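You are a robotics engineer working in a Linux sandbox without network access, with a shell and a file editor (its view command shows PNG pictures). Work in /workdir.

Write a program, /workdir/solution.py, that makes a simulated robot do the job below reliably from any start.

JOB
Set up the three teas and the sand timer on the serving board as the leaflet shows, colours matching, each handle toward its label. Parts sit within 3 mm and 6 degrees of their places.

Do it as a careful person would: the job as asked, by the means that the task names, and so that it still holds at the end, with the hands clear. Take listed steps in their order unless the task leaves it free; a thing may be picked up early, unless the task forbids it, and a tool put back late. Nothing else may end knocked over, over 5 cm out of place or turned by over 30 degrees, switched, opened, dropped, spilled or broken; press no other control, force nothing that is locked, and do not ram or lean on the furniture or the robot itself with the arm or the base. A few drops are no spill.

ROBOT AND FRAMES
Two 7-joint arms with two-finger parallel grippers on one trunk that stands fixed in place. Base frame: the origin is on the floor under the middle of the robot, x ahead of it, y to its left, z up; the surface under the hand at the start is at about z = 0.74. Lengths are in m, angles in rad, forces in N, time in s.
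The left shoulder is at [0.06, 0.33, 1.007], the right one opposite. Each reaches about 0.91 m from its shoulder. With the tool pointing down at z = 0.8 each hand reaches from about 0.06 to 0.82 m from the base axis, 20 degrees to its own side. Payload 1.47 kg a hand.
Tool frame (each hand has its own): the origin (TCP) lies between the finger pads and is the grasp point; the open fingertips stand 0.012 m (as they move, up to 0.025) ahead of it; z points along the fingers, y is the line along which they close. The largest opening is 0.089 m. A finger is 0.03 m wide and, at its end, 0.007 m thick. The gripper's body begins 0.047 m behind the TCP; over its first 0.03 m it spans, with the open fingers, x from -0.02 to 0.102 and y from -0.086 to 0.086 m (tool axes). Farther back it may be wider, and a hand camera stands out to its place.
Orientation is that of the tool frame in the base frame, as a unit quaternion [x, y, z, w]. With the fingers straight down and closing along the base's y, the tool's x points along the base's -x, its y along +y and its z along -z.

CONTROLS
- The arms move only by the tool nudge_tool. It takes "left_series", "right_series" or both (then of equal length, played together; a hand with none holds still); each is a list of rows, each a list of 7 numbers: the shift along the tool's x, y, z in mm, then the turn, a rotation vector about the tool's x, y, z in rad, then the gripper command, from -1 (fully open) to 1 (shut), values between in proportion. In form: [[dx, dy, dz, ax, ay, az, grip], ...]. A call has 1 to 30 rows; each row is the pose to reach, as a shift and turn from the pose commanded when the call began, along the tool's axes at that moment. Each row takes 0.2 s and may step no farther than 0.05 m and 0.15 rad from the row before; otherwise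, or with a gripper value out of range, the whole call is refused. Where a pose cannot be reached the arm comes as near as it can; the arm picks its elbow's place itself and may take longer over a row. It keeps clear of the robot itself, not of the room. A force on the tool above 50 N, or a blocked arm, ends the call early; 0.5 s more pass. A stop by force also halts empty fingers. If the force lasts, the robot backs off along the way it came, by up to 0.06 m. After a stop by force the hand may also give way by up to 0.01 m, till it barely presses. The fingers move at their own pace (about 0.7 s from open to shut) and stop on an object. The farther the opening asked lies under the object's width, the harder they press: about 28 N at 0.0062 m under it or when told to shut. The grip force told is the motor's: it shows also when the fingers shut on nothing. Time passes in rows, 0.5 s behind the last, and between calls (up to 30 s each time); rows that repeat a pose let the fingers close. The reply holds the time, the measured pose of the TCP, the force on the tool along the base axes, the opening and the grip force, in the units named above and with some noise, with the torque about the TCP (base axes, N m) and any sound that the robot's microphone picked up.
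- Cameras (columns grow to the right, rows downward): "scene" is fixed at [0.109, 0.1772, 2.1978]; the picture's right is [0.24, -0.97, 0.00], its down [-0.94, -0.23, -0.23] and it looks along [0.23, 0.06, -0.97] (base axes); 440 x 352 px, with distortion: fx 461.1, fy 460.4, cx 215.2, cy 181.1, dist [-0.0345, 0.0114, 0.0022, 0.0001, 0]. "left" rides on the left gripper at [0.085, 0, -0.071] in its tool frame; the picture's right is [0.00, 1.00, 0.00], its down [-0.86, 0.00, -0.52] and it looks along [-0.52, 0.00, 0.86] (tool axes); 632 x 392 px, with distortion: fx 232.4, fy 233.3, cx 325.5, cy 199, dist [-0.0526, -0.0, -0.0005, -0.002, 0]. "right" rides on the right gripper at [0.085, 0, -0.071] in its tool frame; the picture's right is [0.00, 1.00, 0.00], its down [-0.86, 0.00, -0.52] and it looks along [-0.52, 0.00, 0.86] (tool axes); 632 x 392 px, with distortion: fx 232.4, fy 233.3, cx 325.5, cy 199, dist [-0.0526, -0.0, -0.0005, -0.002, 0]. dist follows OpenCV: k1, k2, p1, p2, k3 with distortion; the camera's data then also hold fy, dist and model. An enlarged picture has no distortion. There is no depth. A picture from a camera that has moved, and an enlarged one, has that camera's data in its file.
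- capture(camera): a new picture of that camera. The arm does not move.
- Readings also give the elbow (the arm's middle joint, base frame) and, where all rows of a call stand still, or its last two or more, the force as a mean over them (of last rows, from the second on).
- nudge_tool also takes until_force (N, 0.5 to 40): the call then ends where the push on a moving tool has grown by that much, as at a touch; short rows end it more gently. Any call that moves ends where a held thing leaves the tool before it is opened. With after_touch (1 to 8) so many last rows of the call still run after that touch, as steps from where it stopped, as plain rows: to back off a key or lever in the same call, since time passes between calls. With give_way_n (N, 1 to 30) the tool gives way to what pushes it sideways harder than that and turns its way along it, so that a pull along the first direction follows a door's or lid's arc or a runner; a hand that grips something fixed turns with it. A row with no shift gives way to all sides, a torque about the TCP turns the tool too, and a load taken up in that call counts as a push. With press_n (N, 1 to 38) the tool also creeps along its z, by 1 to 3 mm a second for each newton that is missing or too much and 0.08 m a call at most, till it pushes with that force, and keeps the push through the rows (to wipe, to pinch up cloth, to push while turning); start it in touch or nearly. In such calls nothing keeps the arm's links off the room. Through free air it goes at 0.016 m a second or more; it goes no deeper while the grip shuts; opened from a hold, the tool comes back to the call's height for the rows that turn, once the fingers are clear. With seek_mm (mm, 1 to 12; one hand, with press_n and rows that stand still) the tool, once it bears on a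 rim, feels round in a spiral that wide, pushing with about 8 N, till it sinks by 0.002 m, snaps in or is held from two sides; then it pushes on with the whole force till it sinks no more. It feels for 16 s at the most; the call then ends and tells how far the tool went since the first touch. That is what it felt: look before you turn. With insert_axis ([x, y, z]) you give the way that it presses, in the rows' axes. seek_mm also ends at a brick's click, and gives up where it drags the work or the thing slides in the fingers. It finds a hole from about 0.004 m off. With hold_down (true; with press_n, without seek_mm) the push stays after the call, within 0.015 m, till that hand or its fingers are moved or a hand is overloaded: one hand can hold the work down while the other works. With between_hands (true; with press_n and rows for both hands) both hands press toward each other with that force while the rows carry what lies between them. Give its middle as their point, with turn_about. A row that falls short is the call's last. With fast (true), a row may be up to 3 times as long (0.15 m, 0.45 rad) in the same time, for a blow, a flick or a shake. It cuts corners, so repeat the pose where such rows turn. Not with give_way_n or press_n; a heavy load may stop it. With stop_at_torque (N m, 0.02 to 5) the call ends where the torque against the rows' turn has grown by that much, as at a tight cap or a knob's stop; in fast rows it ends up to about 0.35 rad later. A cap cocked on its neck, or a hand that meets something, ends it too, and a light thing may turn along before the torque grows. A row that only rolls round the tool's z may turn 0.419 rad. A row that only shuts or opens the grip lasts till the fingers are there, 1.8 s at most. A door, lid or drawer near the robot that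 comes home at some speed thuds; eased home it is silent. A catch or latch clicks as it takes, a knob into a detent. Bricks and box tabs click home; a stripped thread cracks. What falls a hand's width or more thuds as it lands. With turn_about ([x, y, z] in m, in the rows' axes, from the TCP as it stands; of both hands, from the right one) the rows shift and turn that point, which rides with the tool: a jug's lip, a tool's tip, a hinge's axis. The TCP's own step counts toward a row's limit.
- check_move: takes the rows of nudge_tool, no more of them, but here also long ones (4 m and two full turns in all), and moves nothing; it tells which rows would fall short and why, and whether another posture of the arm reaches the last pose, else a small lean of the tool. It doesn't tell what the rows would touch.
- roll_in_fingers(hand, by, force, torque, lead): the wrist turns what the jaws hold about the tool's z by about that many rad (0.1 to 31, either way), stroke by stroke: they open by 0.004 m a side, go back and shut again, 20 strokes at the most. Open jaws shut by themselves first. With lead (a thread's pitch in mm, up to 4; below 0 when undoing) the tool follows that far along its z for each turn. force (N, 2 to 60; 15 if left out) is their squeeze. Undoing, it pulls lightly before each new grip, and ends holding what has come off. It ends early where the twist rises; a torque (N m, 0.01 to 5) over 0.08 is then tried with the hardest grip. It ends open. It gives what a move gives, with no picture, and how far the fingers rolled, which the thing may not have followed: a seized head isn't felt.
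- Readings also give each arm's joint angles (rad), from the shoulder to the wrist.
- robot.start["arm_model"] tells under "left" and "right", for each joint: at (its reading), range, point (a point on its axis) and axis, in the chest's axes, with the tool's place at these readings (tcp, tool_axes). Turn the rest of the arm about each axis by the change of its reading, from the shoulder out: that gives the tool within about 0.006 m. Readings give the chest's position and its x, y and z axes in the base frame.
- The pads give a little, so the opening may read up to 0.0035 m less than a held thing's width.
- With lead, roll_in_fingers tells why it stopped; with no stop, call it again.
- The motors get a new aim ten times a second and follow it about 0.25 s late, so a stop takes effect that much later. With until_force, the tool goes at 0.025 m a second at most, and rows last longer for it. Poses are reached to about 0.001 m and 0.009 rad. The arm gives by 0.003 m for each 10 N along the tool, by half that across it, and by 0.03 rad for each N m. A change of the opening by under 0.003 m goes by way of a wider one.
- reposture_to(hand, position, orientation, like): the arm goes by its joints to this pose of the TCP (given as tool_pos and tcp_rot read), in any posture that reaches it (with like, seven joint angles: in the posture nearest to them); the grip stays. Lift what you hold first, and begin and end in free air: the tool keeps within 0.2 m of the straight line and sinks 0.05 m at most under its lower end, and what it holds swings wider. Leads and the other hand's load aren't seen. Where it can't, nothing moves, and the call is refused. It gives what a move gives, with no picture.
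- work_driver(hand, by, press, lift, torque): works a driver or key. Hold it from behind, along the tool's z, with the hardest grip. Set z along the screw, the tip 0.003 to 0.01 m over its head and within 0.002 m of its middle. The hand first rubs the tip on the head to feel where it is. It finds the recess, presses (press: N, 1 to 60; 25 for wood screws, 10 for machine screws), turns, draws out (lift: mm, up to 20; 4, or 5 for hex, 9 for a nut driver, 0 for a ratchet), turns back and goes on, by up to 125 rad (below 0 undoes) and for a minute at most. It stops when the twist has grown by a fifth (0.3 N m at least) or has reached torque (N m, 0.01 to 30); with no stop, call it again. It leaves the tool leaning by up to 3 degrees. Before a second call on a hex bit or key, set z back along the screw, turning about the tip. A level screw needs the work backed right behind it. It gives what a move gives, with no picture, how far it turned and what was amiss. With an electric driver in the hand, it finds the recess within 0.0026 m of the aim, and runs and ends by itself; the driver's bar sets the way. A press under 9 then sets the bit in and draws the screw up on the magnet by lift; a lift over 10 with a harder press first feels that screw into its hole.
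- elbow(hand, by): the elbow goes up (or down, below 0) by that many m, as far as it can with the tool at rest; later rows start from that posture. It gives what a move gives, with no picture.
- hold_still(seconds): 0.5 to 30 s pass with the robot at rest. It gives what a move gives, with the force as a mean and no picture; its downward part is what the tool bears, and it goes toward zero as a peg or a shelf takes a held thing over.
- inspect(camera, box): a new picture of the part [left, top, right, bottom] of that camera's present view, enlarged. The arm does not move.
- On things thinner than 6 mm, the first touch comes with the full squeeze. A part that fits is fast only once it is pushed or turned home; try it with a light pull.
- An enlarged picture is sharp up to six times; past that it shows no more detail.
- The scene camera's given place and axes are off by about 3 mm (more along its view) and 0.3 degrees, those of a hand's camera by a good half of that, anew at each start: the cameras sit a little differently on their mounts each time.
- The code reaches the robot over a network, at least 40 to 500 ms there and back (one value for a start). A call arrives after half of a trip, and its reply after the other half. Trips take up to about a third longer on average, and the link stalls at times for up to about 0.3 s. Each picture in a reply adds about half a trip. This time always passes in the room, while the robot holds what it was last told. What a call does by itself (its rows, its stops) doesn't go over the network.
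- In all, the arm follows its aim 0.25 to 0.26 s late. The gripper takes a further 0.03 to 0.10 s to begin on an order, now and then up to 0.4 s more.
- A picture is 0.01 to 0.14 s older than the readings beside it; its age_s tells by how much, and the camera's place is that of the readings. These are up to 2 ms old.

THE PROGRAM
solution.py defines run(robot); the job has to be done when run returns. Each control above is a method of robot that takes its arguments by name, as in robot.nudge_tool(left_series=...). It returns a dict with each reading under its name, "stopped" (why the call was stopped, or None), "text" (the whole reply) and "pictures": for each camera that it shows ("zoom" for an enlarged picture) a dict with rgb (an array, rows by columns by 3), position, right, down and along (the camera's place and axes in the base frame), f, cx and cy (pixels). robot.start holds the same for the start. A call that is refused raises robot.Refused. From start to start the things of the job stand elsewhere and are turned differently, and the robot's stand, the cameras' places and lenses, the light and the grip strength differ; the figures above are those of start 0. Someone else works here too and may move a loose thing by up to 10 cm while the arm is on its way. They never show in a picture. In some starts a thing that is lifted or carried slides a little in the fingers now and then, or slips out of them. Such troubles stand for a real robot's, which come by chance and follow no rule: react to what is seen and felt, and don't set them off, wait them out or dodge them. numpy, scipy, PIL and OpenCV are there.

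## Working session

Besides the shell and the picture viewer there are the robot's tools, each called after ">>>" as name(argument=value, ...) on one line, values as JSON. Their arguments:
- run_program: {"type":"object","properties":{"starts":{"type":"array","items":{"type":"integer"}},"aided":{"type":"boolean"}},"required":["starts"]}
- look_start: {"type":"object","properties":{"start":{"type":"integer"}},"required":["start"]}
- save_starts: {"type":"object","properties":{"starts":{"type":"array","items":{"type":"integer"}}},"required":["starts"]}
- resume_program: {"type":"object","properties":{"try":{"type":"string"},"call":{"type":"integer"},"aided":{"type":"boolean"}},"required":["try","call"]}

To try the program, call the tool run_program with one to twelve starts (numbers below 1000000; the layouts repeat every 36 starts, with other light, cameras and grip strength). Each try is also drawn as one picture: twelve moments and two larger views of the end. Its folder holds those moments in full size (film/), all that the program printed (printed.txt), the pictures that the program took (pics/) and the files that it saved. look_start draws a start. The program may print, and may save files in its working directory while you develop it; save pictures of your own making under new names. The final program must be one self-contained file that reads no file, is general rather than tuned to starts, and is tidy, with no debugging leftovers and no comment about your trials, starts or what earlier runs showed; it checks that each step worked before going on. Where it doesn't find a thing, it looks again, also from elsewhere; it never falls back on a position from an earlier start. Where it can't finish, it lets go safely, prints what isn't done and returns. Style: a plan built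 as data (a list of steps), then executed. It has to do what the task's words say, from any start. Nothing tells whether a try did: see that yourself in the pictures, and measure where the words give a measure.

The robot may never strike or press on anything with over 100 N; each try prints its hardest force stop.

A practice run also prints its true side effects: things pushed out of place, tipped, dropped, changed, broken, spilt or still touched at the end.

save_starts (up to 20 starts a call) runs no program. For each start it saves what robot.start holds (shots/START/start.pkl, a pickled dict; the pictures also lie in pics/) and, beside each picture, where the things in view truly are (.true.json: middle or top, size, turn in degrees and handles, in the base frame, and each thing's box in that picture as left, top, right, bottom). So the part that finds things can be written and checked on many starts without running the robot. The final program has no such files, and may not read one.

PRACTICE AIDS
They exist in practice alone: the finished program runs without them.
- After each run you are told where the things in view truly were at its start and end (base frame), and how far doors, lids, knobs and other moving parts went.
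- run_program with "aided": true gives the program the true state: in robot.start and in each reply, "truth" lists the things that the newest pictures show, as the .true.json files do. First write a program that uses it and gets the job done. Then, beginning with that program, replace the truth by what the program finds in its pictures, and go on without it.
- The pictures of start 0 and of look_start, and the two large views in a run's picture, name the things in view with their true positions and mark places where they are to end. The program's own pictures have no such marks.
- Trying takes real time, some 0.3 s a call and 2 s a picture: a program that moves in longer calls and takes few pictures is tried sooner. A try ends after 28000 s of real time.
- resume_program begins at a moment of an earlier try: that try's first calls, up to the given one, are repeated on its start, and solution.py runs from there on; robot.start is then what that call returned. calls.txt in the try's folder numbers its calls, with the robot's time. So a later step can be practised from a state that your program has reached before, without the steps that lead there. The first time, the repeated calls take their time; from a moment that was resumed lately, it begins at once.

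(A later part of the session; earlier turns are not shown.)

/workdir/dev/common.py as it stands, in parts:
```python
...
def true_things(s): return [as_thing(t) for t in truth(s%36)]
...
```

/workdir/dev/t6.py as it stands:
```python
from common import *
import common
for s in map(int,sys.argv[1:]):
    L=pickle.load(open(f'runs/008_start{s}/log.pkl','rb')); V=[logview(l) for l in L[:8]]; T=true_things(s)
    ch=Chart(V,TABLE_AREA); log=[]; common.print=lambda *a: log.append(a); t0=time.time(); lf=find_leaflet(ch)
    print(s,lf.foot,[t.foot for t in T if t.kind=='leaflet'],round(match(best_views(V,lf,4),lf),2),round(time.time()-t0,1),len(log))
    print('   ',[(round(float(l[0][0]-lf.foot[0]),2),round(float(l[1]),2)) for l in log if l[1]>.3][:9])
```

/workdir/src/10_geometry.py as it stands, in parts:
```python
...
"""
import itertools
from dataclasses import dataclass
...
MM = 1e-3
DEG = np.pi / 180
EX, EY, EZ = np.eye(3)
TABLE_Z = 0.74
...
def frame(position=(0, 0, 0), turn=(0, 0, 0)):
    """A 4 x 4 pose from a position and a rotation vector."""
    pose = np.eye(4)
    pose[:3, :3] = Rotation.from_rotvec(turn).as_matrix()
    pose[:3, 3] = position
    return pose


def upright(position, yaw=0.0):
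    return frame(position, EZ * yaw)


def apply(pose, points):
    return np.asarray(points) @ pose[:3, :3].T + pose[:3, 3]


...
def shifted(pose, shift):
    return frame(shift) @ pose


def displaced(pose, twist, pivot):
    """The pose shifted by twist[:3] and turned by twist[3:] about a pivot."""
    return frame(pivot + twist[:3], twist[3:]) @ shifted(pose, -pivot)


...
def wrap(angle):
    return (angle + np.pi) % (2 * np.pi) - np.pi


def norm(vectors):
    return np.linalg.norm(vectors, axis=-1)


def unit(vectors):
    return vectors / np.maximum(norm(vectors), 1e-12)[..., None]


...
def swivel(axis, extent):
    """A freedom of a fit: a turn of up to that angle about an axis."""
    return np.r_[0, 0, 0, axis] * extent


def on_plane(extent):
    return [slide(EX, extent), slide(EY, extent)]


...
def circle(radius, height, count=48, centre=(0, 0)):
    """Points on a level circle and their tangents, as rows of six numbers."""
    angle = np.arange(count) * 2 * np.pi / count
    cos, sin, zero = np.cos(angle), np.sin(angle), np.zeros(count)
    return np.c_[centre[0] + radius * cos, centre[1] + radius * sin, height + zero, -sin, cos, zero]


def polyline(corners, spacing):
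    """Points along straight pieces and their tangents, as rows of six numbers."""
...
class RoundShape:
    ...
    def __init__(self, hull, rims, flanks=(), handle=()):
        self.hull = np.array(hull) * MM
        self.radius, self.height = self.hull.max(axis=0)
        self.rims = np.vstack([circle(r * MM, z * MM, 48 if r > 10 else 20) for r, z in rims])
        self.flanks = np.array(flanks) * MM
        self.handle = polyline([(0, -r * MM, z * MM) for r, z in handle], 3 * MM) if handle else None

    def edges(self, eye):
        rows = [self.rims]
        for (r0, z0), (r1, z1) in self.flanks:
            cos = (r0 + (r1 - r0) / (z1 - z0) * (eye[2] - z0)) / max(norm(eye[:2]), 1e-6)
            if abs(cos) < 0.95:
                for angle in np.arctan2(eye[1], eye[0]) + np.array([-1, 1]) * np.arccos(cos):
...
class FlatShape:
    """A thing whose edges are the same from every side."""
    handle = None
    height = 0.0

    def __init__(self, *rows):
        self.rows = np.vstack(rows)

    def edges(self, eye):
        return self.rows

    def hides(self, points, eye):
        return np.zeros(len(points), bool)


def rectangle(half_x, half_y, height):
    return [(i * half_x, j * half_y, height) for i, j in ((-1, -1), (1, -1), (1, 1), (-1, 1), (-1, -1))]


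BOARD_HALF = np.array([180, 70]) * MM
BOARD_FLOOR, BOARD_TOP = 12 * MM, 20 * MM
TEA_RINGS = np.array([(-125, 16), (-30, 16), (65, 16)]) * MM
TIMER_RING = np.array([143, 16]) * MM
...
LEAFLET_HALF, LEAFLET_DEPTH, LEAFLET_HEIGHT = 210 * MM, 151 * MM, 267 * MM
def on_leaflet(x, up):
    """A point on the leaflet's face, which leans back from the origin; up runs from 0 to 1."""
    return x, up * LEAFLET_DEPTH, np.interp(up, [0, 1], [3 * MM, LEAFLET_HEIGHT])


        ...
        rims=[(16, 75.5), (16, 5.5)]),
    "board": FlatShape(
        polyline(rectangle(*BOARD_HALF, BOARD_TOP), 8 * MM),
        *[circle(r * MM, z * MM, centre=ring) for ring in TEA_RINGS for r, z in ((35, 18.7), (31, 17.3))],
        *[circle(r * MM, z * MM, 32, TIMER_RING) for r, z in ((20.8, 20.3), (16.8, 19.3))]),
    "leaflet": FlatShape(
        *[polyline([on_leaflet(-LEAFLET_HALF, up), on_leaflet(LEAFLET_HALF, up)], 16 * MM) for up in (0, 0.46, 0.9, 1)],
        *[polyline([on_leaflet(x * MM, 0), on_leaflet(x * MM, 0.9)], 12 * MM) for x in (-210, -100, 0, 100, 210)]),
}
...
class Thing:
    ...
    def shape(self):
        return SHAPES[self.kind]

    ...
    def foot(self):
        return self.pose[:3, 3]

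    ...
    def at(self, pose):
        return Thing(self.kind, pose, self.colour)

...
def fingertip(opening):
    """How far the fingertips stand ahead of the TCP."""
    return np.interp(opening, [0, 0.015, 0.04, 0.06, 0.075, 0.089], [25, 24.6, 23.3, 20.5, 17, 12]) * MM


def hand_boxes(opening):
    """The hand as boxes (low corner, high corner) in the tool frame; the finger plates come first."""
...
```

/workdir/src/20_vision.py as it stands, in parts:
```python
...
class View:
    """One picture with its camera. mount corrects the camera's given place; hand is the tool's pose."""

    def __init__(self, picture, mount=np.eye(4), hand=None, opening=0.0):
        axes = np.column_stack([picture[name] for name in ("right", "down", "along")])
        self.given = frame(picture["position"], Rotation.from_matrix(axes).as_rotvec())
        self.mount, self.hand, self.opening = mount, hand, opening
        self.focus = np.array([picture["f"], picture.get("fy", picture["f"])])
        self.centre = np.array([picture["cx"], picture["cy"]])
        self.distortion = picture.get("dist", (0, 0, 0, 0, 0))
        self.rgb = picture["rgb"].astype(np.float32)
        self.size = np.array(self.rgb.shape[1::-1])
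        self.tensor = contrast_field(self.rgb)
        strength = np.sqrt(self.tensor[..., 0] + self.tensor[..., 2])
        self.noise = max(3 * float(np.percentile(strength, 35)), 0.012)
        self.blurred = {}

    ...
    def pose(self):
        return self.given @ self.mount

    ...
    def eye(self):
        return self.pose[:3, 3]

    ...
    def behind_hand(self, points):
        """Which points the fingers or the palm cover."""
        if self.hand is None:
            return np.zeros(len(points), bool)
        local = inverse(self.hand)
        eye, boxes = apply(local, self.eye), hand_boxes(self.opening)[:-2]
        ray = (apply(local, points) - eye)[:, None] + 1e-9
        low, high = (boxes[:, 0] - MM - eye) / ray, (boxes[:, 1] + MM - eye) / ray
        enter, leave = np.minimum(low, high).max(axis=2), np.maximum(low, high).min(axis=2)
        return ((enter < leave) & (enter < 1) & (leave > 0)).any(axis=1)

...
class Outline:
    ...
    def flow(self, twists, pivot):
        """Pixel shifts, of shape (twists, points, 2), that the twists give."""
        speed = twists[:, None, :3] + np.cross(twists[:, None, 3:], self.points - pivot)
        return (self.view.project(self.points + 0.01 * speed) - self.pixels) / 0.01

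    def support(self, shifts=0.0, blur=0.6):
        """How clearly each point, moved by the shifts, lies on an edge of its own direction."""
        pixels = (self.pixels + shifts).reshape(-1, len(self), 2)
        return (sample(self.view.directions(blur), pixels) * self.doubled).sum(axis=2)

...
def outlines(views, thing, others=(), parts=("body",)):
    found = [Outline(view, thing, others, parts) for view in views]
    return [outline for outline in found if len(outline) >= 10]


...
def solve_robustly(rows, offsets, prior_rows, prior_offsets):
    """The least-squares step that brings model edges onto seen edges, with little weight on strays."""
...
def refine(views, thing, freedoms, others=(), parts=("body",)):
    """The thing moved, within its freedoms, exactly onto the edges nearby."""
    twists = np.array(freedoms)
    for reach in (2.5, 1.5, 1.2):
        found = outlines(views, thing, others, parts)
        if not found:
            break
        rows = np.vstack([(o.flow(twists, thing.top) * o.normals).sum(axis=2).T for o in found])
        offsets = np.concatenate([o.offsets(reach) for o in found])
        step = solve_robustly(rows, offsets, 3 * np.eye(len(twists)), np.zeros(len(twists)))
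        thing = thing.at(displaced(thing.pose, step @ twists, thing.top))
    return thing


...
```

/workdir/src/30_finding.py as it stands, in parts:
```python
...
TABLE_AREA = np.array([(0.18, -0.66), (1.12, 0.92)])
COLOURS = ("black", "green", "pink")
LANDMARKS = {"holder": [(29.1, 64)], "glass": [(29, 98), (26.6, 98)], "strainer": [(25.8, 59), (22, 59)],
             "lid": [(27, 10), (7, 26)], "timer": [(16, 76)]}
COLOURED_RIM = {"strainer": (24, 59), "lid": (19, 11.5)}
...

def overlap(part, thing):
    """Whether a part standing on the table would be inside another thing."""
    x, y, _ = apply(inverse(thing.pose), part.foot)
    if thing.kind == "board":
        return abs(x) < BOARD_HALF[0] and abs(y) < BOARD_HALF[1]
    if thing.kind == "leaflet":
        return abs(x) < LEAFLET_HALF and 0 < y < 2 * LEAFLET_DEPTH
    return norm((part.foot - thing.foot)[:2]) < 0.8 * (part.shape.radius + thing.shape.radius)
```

```bash
cd /workdir
python - <<'E'
p='src/30_finding.py'; s=open(p).read()
import re
s=re.sub(r"        print\('   cand'.*\n","",s)
s=s.replace('''def overlap(part, thing):''','''def calibrate(cameras, things):
    """Corrects the mounts of the cameras (each a list of views) and the things' places until all views agree."""
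    mount_prior = np.array([2 * MM] * 3 + [0.2 * DEG] * 3)
    freedoms = np.array(on_plane(5 * MM) + [swivel(EZ, DEG)])
    size = 6 * len(cameras) + 3 * len(things)
    errors = np.zeros(size)
    for reach in (4, 3, 2, 1.5, 1.2, 1.2):
        rows, offsets = [], []
        for i, views in enumerate(cameras):
            for view, (j, thing) in itertools.product(views, enumerate(things)):
                for outline in outlines([view], thing, [other for other in things if other is not thing]):
                    twists = np.kron(np.eye(2), view.pose[:3, :3].T) * mount_prior[:, None]
                    block, first = np.zeros((len(outline), size)), 6 * len(cameras) + 3 * j
                    block[:, 6 * i:6 * i + 6] = -outline.slopes(twists, view.eye)
                    block[:, first:first + 3] = outline.slopes(freedoms, thing.top)
                    rows.append(block)
                    offsets.append(outline.offsets(reach))
        step = solve_robustly(np.vstack(rows), np.concatenate(offsets), 3 * np.eye(size), -3 * errors)
        errors[:6 * len(cameras)] += step[:6 * len(cameras)]
        for views, error in zip(cameras, errors[:6 * len(cameras)].reshape(-1, 6) * mount_prior):
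            views[0].mount[:] = frame(error[:3], error[3:])
        for thing, move in zip(things, step[6 * len(cameras):].reshape(-1, 3)):
            thing.pose = displaced(thing.pose, move * (1, 1, thing.kind == "board") @ freedoms, thing.top)


def overlap(part, thing):''')
open(p,'w').write(s)
p='src/20_vision.py'; s=open(p).read()
s=s.replace('''    def support(self''','''    def slopes(self, twists, pivot):
        """Pixel shifts along the normals, of shape (points, twists), that the twists give."""
        return (self.flow(twists, pivot) * self.normals).sum(axis=2).T

    def support(self''')
s=s.replace("rows = np.vstack([(o.flow(twists, thing.top) * o.normals).sum(axis=2).T for o in found])","rows = np.vstack([o.slopes(twists, thing.top) for o in found])")
s=s.replace('''    def __init__(self, picture, mount=np.eye(4), hand=None, opening=0.0):''','''    def __init__(self, picture, mount, hand, opening):''')
s=s.replace('''        if self.hand is None:
            return np.zeros(len(points), bool)
''','')
s=s.replace('''"""One picture with its camera. mount corrects the camera's given place; hand is the tool's pose."""''','''"""A hand camera's picture. mount corrects the camera's given place; hand is the tool's pose."""''')
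open(p,'w').write(s)
p='src/10_geometry.py'; s=open(p).read()
s=s.replace('''        self.handle = polyline([(0, -r * MM, z * MM) for r, z in handle], 3 * MM) if handle else None
''','''        self.handle = polyline([(0, -r * MM, z * MM) for r, z in handle], 3 * MM) if handle else None
        profile = polyline([(0, 0, 0), *[(r, 0, z) for r, z in self.hull], (0, 0, self.height)], 1.4 * MM)
        self.skin = np.vstack([circle(r, z, int(r / (0.22 * MM)) + 1)[:, :3] for r, _, z in profile[:, :3]])
        if handle:
            tube = [self.handle[:, :3] + np.array(side) * self.TUBE for side in itertools.product((-1, 0, 1), repeat=3)]
            self.skin = np.vstack([self.skin, *tube])
''')
s=s.replace('''    """A thing whose edges are the same from every side."""
    handle = None
    height = 0.0

    def __init__(self, *rows):
        self.rows = np.vstack(rows)
''','''    """A thing whose edges are the same from every side; skin holds points all over its upper face."""
    height = 0.0

    def __init__(self, skin, *rows):
        self.skin, self.rows = skin, np.vstack(rows)
''')
s=s.replace('''def rectangle(''','''def grid(low, high, spacing):
    """Points that fill a box, no farther apart than the spacing."""
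    steps = [np.linspace(a, b, int(np.ceil((b - a) / spacing)) + 1) for a, b in zip(low, high)]
    return np.stack(np.meshgrid(*steps, indexing="ij"), axis=-1).reshape(-1, len(steps))


def rectangle(''')
s=s.replace('''    "board": FlatShape(
''','''    "board": FlatShape(
        grid((*-BOARD_HALF, BOARD_TOP), (*BOARD_HALF, BOARD_TOP), 1.4 * MM),
''')
s=s.replace('''    "leaflet": FlatShape(
''','''    "leaflet": FlatShape(
        np.c_[on_leaflet(*grid((-LEAFLET_HALF, 0), (LEAFLET_HALF, 1.3 * LEAFLET_DEPTH), 1.4 * MM).T / [[1], [LEAFLET_DEPTH]])],
''')
open(p,'w').write(s)
E
cat > src/40_planning.py <<'E'


# ---------------------------------------------------------------- planning grasps and routes

SHOULDERS = {"left": np.array([0.06, 0.33, 1.007]), "right": np.array([0.06, -0.33, 1.007])}
WRIST_BACK, WRIST_ASIDE, WRIST_REACH = 0.247, 0.076, 0.634
MOST_TWIST = 150 * DEG
CRUISE_Z = TABLE_Z + 0.115
ROUTE_MARGIN = 16 * MM
CLOSENESS_COSTS = {4 * MM: np.inf, 8 * MM: 1.0, ROUTE_MARGIN: 0.3}
TILTS = np.array([0, 5, 10, 15, 20, 25, 30, 35, 40, 45, 50, 55, -5, -10, -15, -20]) * DEG
AZIMUTHS = np.arange(0, 360, 10) * DEG
RELAY_COST = 1.5


@dataclass(frozen=True)
class Grip:
    """Where a kind of part is held: its width there, and the band of heights that the pads may cover."""
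    width: float
    low: float
    high: float
    tilt_cost: float

    @property
    def approach(self):
        return self.width + 16 * MM

    @property
    def release(self):
        return self.width + 10 * MM


GRIPS = {"holder": Grip(58 * MM, 30 * MM, 62 * MM, 2.0), "glass": Grip(57.5 * MM, 68 * MM, 98 * MM, 2.0),
         "strainer": Grip(52 * MM, 50 * MM, 59 * MM, 4.0), "lid": Grip(14 * MM, 14 * MM, 27 * MM, 4.0),
         "timer": Grip(32 * MM, 54 * MM, 76 * MM, 3.0)}


def attitude(azimuth, tilt):
    """The tool pointing down with its camera toward the azimuth, the fingers leaning that way by the tilt."""
    return frame(turn=EZ * azimuth) @ frame(turn=EX * np.pi) @ frame(turn=EY * tilt)


def azimuth_of(hand):
    return np.arctan2(hand[..., 0, 1], -hand[..., 1, 1])


def tilt_of(hand):
    return np.arctan2(hand[..., 2, 0], -hand[..., 2, 2])


def grasp_in_part(kind, tilt):
    """The tool's pose in a part's frame that puts the part's axis through the middle of the pads' cover."""
    grip, turned = GRIPS[kind], attitude(0, tilt)
    tip = fingertip(grip.width)
    pad = apply(turned, grid((-15 * MM, 0, tip - 36 * MM), (15 * MM, 0, tip), 0.5 * MM))
    rise = grip.low - pad[:, 2].min()
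    return shifted(turned, (-pad[pad[:, 2] + rise < grip.high, 0].mean(), 0, rise))


def hand_skin(*openings):
    """Points all over the hand, at these openings, and over the wrist behind it."""
    boxes = np.unique(np.vstack([hand_boxes(opening) for opening in openings]), axis=0)
    faces = [points[np.isclose(points[:, None], box).any(axis=(1, 2))]
             for box in boxes for points in [grid(*box, 9 * MM)]]
    return np.vstack(faces + [circle(0.052, -back, 24)[:, :3] for back in np.arange(0.16, 0.31, 0.02)])


def wrist_of(hands, side):
    flange = hands[..., :3, 3] - WRIST_BACK * hands[..., :3, 2]
    inward = np.cross(np.cross(hands[..., :3, 2], SHOULDERS[side] - flange), hands[..., :3, 2])
    return flange + WRIST_ASIDE * unit(inward)


def stretch_of(hands, side):
    return norm(wrist_of(hands, side) - SHOULDERS[side])


def polar(hands, side):
    """The tool's distance and bearing from the shoulder, its height, its twist from that bearing and its tilt."""
    x, y, _ = np.moveaxis(hands[..., :3, 3] - SHOULDERS[side], -1, 0)
    bearing = np.arctan2(y, x)
    return np.array([np.hypot(x, y), bearing, hands[..., 2, 3], wrap(azimuth_of(hands) - bearing), tilt_of(hands)])


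def from_polar(side, distance, bearing, height, twist, tilt):
    """The tool's pose for such figures, drawn in toward the shoulder where it would be out of reach."""
    outward = np.array([np.cos(bearing), np.sin(bearing), 0])
    hand = shifted(attitude(bearing + twist, tilt), SHOULDERS[side] * (1, 1, 0) + distance * outward + height * EZ)
    for _ in range(3):
        hand = shifted(hand, -outward * max(stretch_of(hand, side) - WRIST_REACH, 0))
    return hand


def body_points(hands, side, skin):
    """The skin carried by each tool pose, and the underside of the forearm."""
    wrists = wrist_of(hands, side)
    back = unit(SHOULDERS[side] - wrists)
    axes = np.stack([back, unit(np.cross(EZ, back)), np.broadcast_to(EZ, back.shape)], axis=1)
    along, across = grid((-0.05, -0.05), (0.3, 0.05), 0.02).T
    forearm = np.c_[along, across, -np.sqrt(0.055 ** 2 - across ** 2)] @ axes + wrists[:, None]
    return np.concatenate([skin @ hands[:, :3, :3].swapaxes(1, 2) + hands[:, None, :3, 3], forearm], axis=1)


class Terrain:
    """The height of the things over each cell of the table."""
    CELL = 2 * MM
    CORNER, SHAPE = np.array([-0.1, -1.0]), (700, 1050)

    def __init__(self, things):
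        self.heights, self.widened = np.zeros(self.SHAPE, np.float32), {}
        for thing in things:
            points = apply(thing.pose, thing.shape.skin)
            np.maximum.at(self.heights, self.cells(points), points[:, 2].astype(np.float32))

    def cells(self, points):
        return tuple(np.clip((points[..., i] - self.CORNER[i]) / self.CELL, 0, self.SHAPE[i] - 1).astype(int)
                     for i in (0, 1))

    def intrusion(self, points, margin):
        """How far each set of points has to rise to keep that margin from all things, and clear of the table."""
        if margin not in self.widened:
            disc = cv2.getStructuringElement(cv2.MORPH_ELLIPSE, (2 * round(margin / self.CELL) + 1,) * 2)
            self.widened[margin] = np.maximum(cv2.dilate(self.heights, disc) + margin, TABLE_Z + 5 * MM)
        return (self.widened[margin][self.cells(points)] - points[..., 2]).max(axis=-1)

    def room(self, points):
        """The distance from points on the table to the nearest thing."""
        free = (self.heights == 0).astype(np.uint8)
        return cv2.distanceTransform(free, cv2.DIST_L2, 5)[self.cells(points)] * self.CELL


def hover_rise(hands, side, skin, terrain):
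    """How far tool poses have to rise before they may move sideways."""
    points = body_points(hands, side, skin)
    return np.maximum(terrain.intrusion(points, ROUTE_MARGIN), CRUISE_Z - points[..., 2].min(axis=1)).clip(0)


def stance_costs(hands, side, part, things):
    """What it costs to hold a part, where it stands or is to stand, from each of the tool poses."""
    grip = GRIPS[part.kind]
    terrain = Terrain([thing for thing in things if not shares_axis(thing, part)])
    twists = np.abs(polar(hands, side)[3])
    costs = np.where((twists < MOST_TWIST) & (stretch_of(hands, side) < WRIST_REACH), 0.03 * twists ** 2, np.inf)
    usable = np.flatnonzero(np.isfinite(costs))
    if len(usable):
        points = body_points(hands[usable], side, hand_skin(grip.width, grip.approach))
        for margin, cost in CLOSENESS_COSTS.items():
            costs[usable[terrain.intrusion(points, margin) > 0]] += cost
        lowest = apply(part.pose, part.shape.skin[::40])
        rise = np.maximum(terrain.intrusion(points, ROUTE_MARGIN), max(
            Terrain(things).intrusion(lowest, ROUTE_MARGIN) + 10 * MM, CRUISE_Z - lowest[:, 2].min()))
        raised = hands[usable].copy()
        raised[:, 2, 3] += rise
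        stretch = np.maximum(stretch_of(raised, side), stretch_of(hands[usable], side))
        costs[usable] += np.where(stretch < WRIST_REACH, 15 * (stretch - 0.61).clip(0), np.inf)
    return costs


def shares_axis(thing, part):
    return thing.kind in GRIPS and norm((thing.foot - part.foot)[:2]) < 15 * MM


def grasp_table(side, part, things):
    """The grasps of a standing part by tilt and azimuth, as tool poses in its frame, and their costs."""
    turns = np.array([upright((0, 0, 0), azimuth) for azimuth in AZIMUTHS])
    grasps = np.array([turns @ grasp_in_part(part.kind, tilt) for tilt in TILTS])
    costs = stance_costs(part.pose @ grasps.reshape(-1, 4, 4), side, part, things).reshape(grasps.shape[:2])
    if part.kind == "holder":
        beside_handle = np.abs(np.cos(AZIMUTHS))
        costs += np.where(beside_handle < 0.65, 0.3 * beside_handle ** 2, np.inf)
    return grasps, costs + GRIPS[part.kind].tilt_cost / 2 * TILTS[:, None] ** 2


@dataclass
class Transfer:
    """One arm takes a part with a grasp (a tool pose in the part's frame) and sets it down at a goal."""
    cost: float
    side: str
    part: Thing
    grasp: np.ndarray
    goal: Thing


def plan_transfer(side, part, goal, things, any_yaw=False):
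    """The cheapest way for one arm to bring a part to the goal; a holder keeps to the goal's yaw."""
    others = [thing for thing in things if thing is not part]
    grasps, taking = grasp_table(side, part, others)
    if np.isfinite(taking).any():
        setting = grasp_table(side, goal, others)[1]
        taking = taking + (setting if part.kind == "holder" else setting.min(axis=1, keepdims=True))
    best = np.unravel_index(np.argmin(taking), taking.shape)
    return Transfer(taking[best], side, part, grasps[best], goal)


def cheapest(transfers):
    return min(transfers, key=lambda transfer: transfer.cost)


def free_spots(things, table, near, count=4):
    """Roomy places on the known part of the table (a convex outline) that lie close to all the given points."""
    spots = np.array([(*spot, TABLE_Z) for spot in grid(*TABLE_AREA, 0.015)
                      if cv2.pointPolygonTest(table, tuple(spot), False) > 0])
    room = Terrain(things).room(spots)
    far = np.max([norm((spots - point)[:, :2]) for point in near], axis=0)
    worth = np.where(room > 0.045, np.minimum(room, 0.085) - (far - 0.62).clip(0) - 0.02 * far, -np.inf)
    chosen = []
    while len(chosen) < count and np.isfinite(worth.max()):
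        chosen.append(spots[np.argmax(worth)])
        worth[norm(spots - chosen[-1]) < 0.05] = -np.inf
    return chosen


def plan_relay(part, goal, things, table):
    """The cheapest way to bring a part to a free spot from which it can go on to the goal."""
    others = [thing for thing in things if thing is not part]
    best = Transfer(np.inf, "left", part, np.eye(4), goal)
    ends = [min(SHOULDERS.values(), key=lambda shoulder: norm(shoulder - end.foot)) for end in (part, goal)]
    for spot in free_spots(others, table, ends + [SHOULDERS["left"]]):
        for yaw in np.arange(0, 360, 45) * DEG if part.kind == "holder" else [0.0]:
            stop = part.at(upright(spot, yaw))
            if Terrain(others).intrusion(apply(stop.pose, stop.shape.skin[::7]) + EZ * 6 * MM, 10 * MM) > 0:
                continue
            first = cheapest(plan_transfer(side, part, stop, things) for side in SHOULDERS)
            if first.cost + RELAY_COST < best.cost:
                first.cost += RELAY_COST + cheapest(plan_transfer(side, stop, goal, others) for side in SHOULDERS).cost
                best = cheapest([best, first])
    return best


def plan_route(side, start, goal, skin, terrain):
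    """Tool poses that lead from one hovering pose to another, rising over what lies between; None if none do."""
    ends = np.array([polar(start, side), polar(goal, side)])
    shares = np.linspace(0, 1, 41)
    for lift in np.arange(0, 0.3, 0.015):
        raised = ends + (0, 0, lift, 0, 0)
        corners = np.vstack([ends[0], raised, ends[1]])
        figures = np.transpose([np.interp(shares, (0, 0.1, 0.9, 1), column) for column in corners.T])
        route = np.array([from_polar(side, *row) for row in figures])
        if terrain.intrusion(body_points(route[4:-4], side, skin), ROUTE_MARGIN - 2 * MM).max() <= 0:
            return [*route[1:-1], goal]
    return None
E
cat > dev/t8.py <<'E'
from common import *
SEATZ={'holder':.012,'glass':.025,'strainer':.0765,'lid':.1285,'timer':.012}
for s in map(int,sys.argv[1:]):
    T=true_things(s); b=[t for t in T if t.kind=='board'][0]
    if not any(t.kind=='leaflet' for t in T): T.append(Thing('leaflet',upright([b.foot[0]+.2,b.foot[1],.74],-np.pi/2)))
    table=cv2.convexHull(np.array([t.foot[:2] for t in T],np.float32))
    out=[]; t0=time.time()
    for k in SEATZ:
        for i in range(3 if k!='timer' else 1):
            c=COLOURS[i] if k in COLOURED_RIM else None
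            P=[t for t in T if t.kind==k and t.colour==c and t.foot[2]<.745]
            if not P: out.append('-'); continue
            g=Thing(k,b.pose@frame([*(TEA_RINGS[i] if k!='timer' else TIMER_RING),SEATZ[k]]),c)
            tr=cheapest(plan_transfer(sd,p,g,T) for sd in SHOULDERS for p in P); txt=''
            if tr.cost>RELAY_COST+.5:
                r=cheapest(plan_relay(p,g,T,table) for p in P[:1])
                if r.cost<tr.cost:
                    txt='[%.1f]R%s%d>'%(tr.cost,r.side[0],round(tilt_of(r.grasp)/DEG)); r.part.pose=r.goal.pose; tr=cheapest(plan_transfer(sd,r.part,g,T) for sd in SHOULDERS)
            out.append('%s:%s%s%d(%.1f)'%(k[:2],txt,tr.side[0],round(tilt_of(tr.grasp)/DEG),tr.cost)); tr.part.pose=g.pose
    print(s,'%.0fs'%(time.time()-t0),' '.join(out),flush=True)
E
export OMP_NUM_THREADS=1; python -m cProfile -s tottime dev/t8.py 0 2>&1 | head -30
```

```text
0 19s ho:l5(0.0) ho:l0(0.4) ho:r15(0.4) gl:l0(0.0) gl:l0(0.0) gl:l10(0.1) st:l0(0.0) st:l0(0.0) st:l0(0.0) li:l0(0.0) li:l0(0.0) li:l0(0.0) ti:r15(0.2)
         1225219 function calls (1209420 primitive calls) in 21.250 seconds

   Ordered by: internal time

   ncalls  tottime  percall  cumtime  percall filename:lineno(function)
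      330    4.285    0.013   11.531    0.035 <string>:809(intrusion)
      264    3.075    0.012    3.075    0.012 {dilate}
       66    2.856    0.043    2.929    0.044 <string>:784(body_points)
     6630    2.387    0.000    4.331    0.001 <string>:806(<genexpr>)
     1880    1.145    0.001    1.145    0.001 {method 'at' of 'numpy.ufunc' objects}
     3082    0.992    0.000    0.994    0.000 <string>:35(apply)
     4486    0.986    0.000    0.986    0.000 _methods.py:98(_clip)
    16597    0.958    0.000    0.958    0.000 {method 'astype' of 'numpy.ndarray' objects}
    68/65    0.521    0.008    0.538    0.008 {built-in method _imp.create_dynamic}
     9903    0.303    0.000    0.303    0.000 {method 'reduce' of 'numpy.ufunc' objects}
      771    0.191    0.000    0.191    0.000 {method 'read' of '_io.BufferedReader' objects}
     9089    0.186    0.000    0.274    0.000 function_base.py:26(linspace)
     7131    0.172    0.000    0.226    0.000 <string>:23(frame)
     9155    0.167    0.000    0.221    0.000 _stride_tricks_impl.py:340(_broadcast_to)
     1848    0.156    0.000    0.262    0.000 numeric.py:2373(isclose)
     3052    0.125    0.000    0.919    0.000 <string>:170(grid)
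     1136    0.101    0.000    0.982    0.001 <string>:741(grasp_in_part)
      389    0.093    0.000    0.093    0.000 {built-in method marshal.loads}
     3118    0.090    0.000    0.096    0.000 shape_base.py:380(stack)
       71    0.087    0.001   19.343    0.272 <string>:853(grasp_table)
     8241    0.087    0.000    0.087    0.000 {built-in method numpy.zeros}
     1089    0.077    0.000    0.106    0.000 _index_tricks_impl.py:344(__getitem__)
       66    0.063    0.001    0.971    0.015 <string>:750(hand_skin)
     3052    0.061    0.000    0.403    0.000 _function_base_impl.py:5134(meshgrid)
```

```bash
cd /workdir && python - <<'E'
p='src/40_planning.py'; s=open(p).read()
s=s.replace("def grasp_in_part","@functools.cache\ndef grasp_in_part").replace("def hand_skin","@functools.cache\ndef hand_skin")
s=s.replace('''    faces = [points[np.isclose(points[:, None], box).any(axis=(1, 2))]
             for box in boxes for points in [grid(*box, 9 * MM)]]
    return np.vstack(faces + [circle(0.052, -back, 24)[:, :3] for back in np.arange(0.16, 0.31, 0.02)])
''','''    faces = [points[np.isclose(points[:, None], box).any(axis=(1, 2))]
             for box in boxes for points in [grid(*box, 9 * MM if box[0, 2] > -0.06 else 14 * MM)]]
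    return np.vstack(faces + [circle(0.052, -back, 16)[:, :3] for back in np.arange(0.16, 0.31, 0.025)])
''')
s=s.replace('''    return np.concatenate([skin @ hands[:, :3, :3].swapaxes(1, 2) + hands[:, None, :3, 3], forearm], axis=1)
''','''    carried = skin @ hands[:, :3, :3].swapaxes(1, 2) + hands[:, None, :3, 3]
    return np.concatenate([carried, forearm], axis=1, dtype=np.float32)
''')
s=s.replace('''        return tuple(np.clip((points[..., i] - self.CORNER[i]) / self.CELL, 0, self.SHAPE[i] - 1).astype(int)
                     for i in (0, 1))
''','''        return tuple(((points[..., i] - self.CORNER[i]) / self.CELL).astype(int).clip(0, self.SHAPE[i] - 1)
                     for i in (0, 1))
''').replace("CORNER, SHAPE = np.array([-0.1, -1.0]), (700, 1050)","CORNER, SHAPE = (0.1, -0.75), (530, 880)")
s=s.replace('''        for margin, cost in CLOSENESS_COSTS.items():
            costs[usable[terrain.intrusion(points, margin) > 0]] += cost
''','''        intrusions = {margin: terrain.intrusion(points, margin) for margin in CLOSENESS_COSTS}
        for margin, cost in CLOSENESS_COSTS.items():
            costs[usable[intrusions[margin] > 0]] += cost
''').replace("np.maximum(terrain.intrusion(points, ROUTE_MARGIN), max(\n","np.maximum(intrusions[ROUTE_MARGIN], max(\n")
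open(p,'w').write(s)
p='src/10_geometry.py'; s=open(p).read()
s=s.replace("import itertools","import functools\nimport itertools")
open(p,'w').write(s)
E
export OMP_NUM_THREADS=1; (timeout 570 python dev/t8.py $(seq 0 17) > /tmp/a.txt 2>&1 & timeout 570 python dev/t8.py $(seq 18 35) > /tmp/b.txt 2>&1; wait); cat /tmp/a.txt /tmp/b.txt | sed 's/(0\.[0-4])//g'
```

```text
0 10s ho:l5 ho:l0 ho:r15 gl:l0 gl:l0 gl:l10 st:l0 st:l0 st:l0 li:l0 li:l0 li:l0 ti:r15
1 9s ho:l0 ho:l0 ho:r10 gl:l0 gl:l15 gl:r15 st:l0 st:l15 st:l0 li:l0 li:l0 li:l0 ti:l0
2 13s ho:l0 ho:l0 ho:l0 gl:l10 gl:l10 gl:l10 st:l0 st:l0 st:r5 li:l0 li:l0 li:l0 ti:l0
3 10s ho:l0 ho:l15(0.5) ho:l0(0.7) gl:l0 gl:l0 gl:r10 st:l5 st:l0 st:l0 li:l0 li:l0 li:l0 ti:l0
4 9s ho:l0 ho:l30(0.9) ho:l-20(1.6) gl:l0 gl:l5 gl:l15 st:l0 st:l0 st:l0 li:l0 li:l5 li:l0 ti:l0
5 8s ho:l0 ho:l-5 ho:r5 gl:l0 gl:r20 gl:l20 st:r35(1.6) st:l5 st:r5 li:l5 li:l0 li:l0 ti:l0
6 9s ho:l15 ho:l0 ho:r20(1.3) gl:r0 gl:l0 gl:r25 st:r0 st:l0 st:l10 li:l0 li:l0 li:l0 ti:l0
7 11s ho:l0 ho:l5 ho:r0 gl:l0 gl:l0 gl:l10 st:l0 st:l0 st:l0 li:l0 li:l0 li:l0 ti:l0
8 19s ho:l0 ho:l0 ho:[inf]Rr25>l0 gl:l10 gl:l20 gl:r15 st:l5 st:l5 st:l0 li:l0 li:l0 li:l0 ti:r25(1.0)
9 23s ho:l0 ho:l-20(0.9) ho:[inf]Rl55>l0 gl:l0 gl:l0 gl:l10 st:l0 st:l10 st:l0 li:l0 li:l0 li:l0 ti:l0
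10 35s ho:l0 ho:l20(1.0) ho:[inf]Rr10>l0 gl:l0 gl:l5 gl:l20 st:l0 st:l0 st:l0 li:l0 li:l0 li:l0 ti:r0
11 8s ho:l0 ho:r15 ho:l0(0.6) gl:l0 gl:l0 gl:l20 st:l5 st:l0 st:l0 li:l0 li:l0 li:r0 ti:r-5
12 8s ho:l0 ho:l0 ho:r10 gl:l0 gl:r25 gl:l30(0.7) st:l25(0.8) st:l0 st:l0 li:l5 li:l0 li:l0 ti:l0
13 9s ho:l0 ho:l0 ho:r0 gl:l0 gl:l0 gl:r0 st:l0 st:l0 st:r0 li:l0 li:l0 li:r0 ti:r0
14 9s ho:l0 ho:l5 ho:r15(0.6) gl:l0 gl:r20 gl:r25 st:l0 st:l0 st:l0 li:l5 li:l0 li:l0 ti:r-5
15 8s ho:l-5 ho:r15 ho:l0 gl:l0 gl:r15 gl:r5 st:l0 st:l0 st:r20(0.5) li:l5 li:l0 li:l0 ti:r0
16 19s ho:l0 ho:l0 ho:[inf]Rr30>l0 gl:l0 gl:l10 gl:r30(0.6) st:l0 st:l0 st:l5 li:l0 li:l0 li:l5 ti:r25(0.6)
17 24s ho:l10 ho:l0 ho:[inf]Rr30>l0 gl:l10 gl:l30(0.6) gl:l40(1.5) st:l5 st:l0 st:l5 li:l0 li:l0 li:l5 ti:r15
18 11s ho:l0 ho:l0 ho:r0 gl:l0 gl:l0 gl:r5 st:l20(0.7) st:l0 st:r0 li:l0 li:l0 li:l0 ti:l0
19 9s ho:l0 ho:l0 ho:r5 gl:l0 gl:l0 gl:r15 st:l20(0.5) st:l5 st:r5 li:l0 li:l5 li:l0 ti:r15
20 8s ho:l0 ho:l0 ho:r10 gl:l0 gl:l15 gl:r10 st:r30(1.4) st:l10 st:r10 li:l0 li:l0 li:l5 ti:r15
21 15s ho:l0 ho:l0 ho:r0 gl:l0 gl:l0 gl:r0 st:l0 st:l0 st:l0 li:l0 li:l0 li:l0 ti:r0
22 9s ho:l0 ho:l5 ho:r30(0.9) gl:l10 gl:l20 gl:l30(0.6) st:l0 st:l0 st:l0 li:l0 li:l0 li:l0 ti:l0
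23 28s ho:l0 ho:r20(0.6) ho:[inf]Rl30>r5 gl:l0 gl:r20 gl:l30(0.6) st:l20(0.5) st:l5 st:r10 li:l0 li:l0 li:r5 ti:r15
24 6s ho:l0 ho:l0 ho:r25(0.8) gl:l10 gl:r25(0.5) gl:l30(0.6) st:l30(1.4) st:l0 st:l0 li:l0 li:l0 li:l0 ti:l0
25 8s ho:l10 ho:l0 ho:l10 gl:r0 gl:l0 gl:r10 st:r0 st:l0 st:l0 li:l10 li:r0 li:l0 ti:l0
26 6s ho:l0 ho:l0 ho:r0 gl:r25(0.5) gl:r15 gl:l30(0.6) st:l0 st:l15 st:r15 li:l0 li:r10 li:l0 ti:r0
27 41s ho:l0 ho:l0 ho:[2.3]Rr0>l0 gl:l5 gl:l15 gl:l15 st:l0 st:l0 st:l5 li:l0 li:l0 li:l0 ti:l0
28 7s ho:l0 ho:l0 ho:l-5 gl:l0 gl:l0 gl:l15 st:l15 st:l0 st:l0 li:l0 li:l0 li:l0 ti:l0
29 9s ho:l0 ho:l0 ho:r0 gl:l0 gl:l0 gl:l0 st:l15 st:l0 st:r0 li:l0 li:l0 li:l0 ti:l0
30 8s ho:l0 ho:l0 ho:r15 gl:l5 gl:l20 gl:r15 st:l0 st:l0 st:l0 li:l0 li:l0 li:l0 ti:l0
31 7s ho:l0 ho:r15 ho:l10(0.5) gl:l0 gl:r10 gl:r20 st:r20(0.6) st:l15 st:r5 li:l0 li:l0 li:r0 ti:r0
32 41s ho:l0 ho:l0(inf) ho:[inf]Rr5>l5 gl:l0 gl:l5 gl:l0(inf) st:l10 st:l0 st:l10 li:l0 li:l0 li:l0 ti:l0
33 42s ho:l5 ho:[inf]Rl35>l5 ho:[2.7]Rr35>l5 gl:l5 gl:l5 gl:l10 st:l35(1.7) st:l0(inf) st:l5 li:l5 li:l5 li:l5 ti:l15(0.5)
34 15s ho:l5 ho:r-5 ho:l15(0.6) gl:r0 gl:l0 gl:l5 st:r0 st:l0 st:l0 li:r5 li:l0 li:l0 ti:[2.1]Rr0>l0
35 10s ho:l0 ho:l0 ho:r0 gl:l0 gl:l0 gl:r0 st:l20(0.5) st:l0 st:r0 li:l0 li:l0 li:r0 ti:l0
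```

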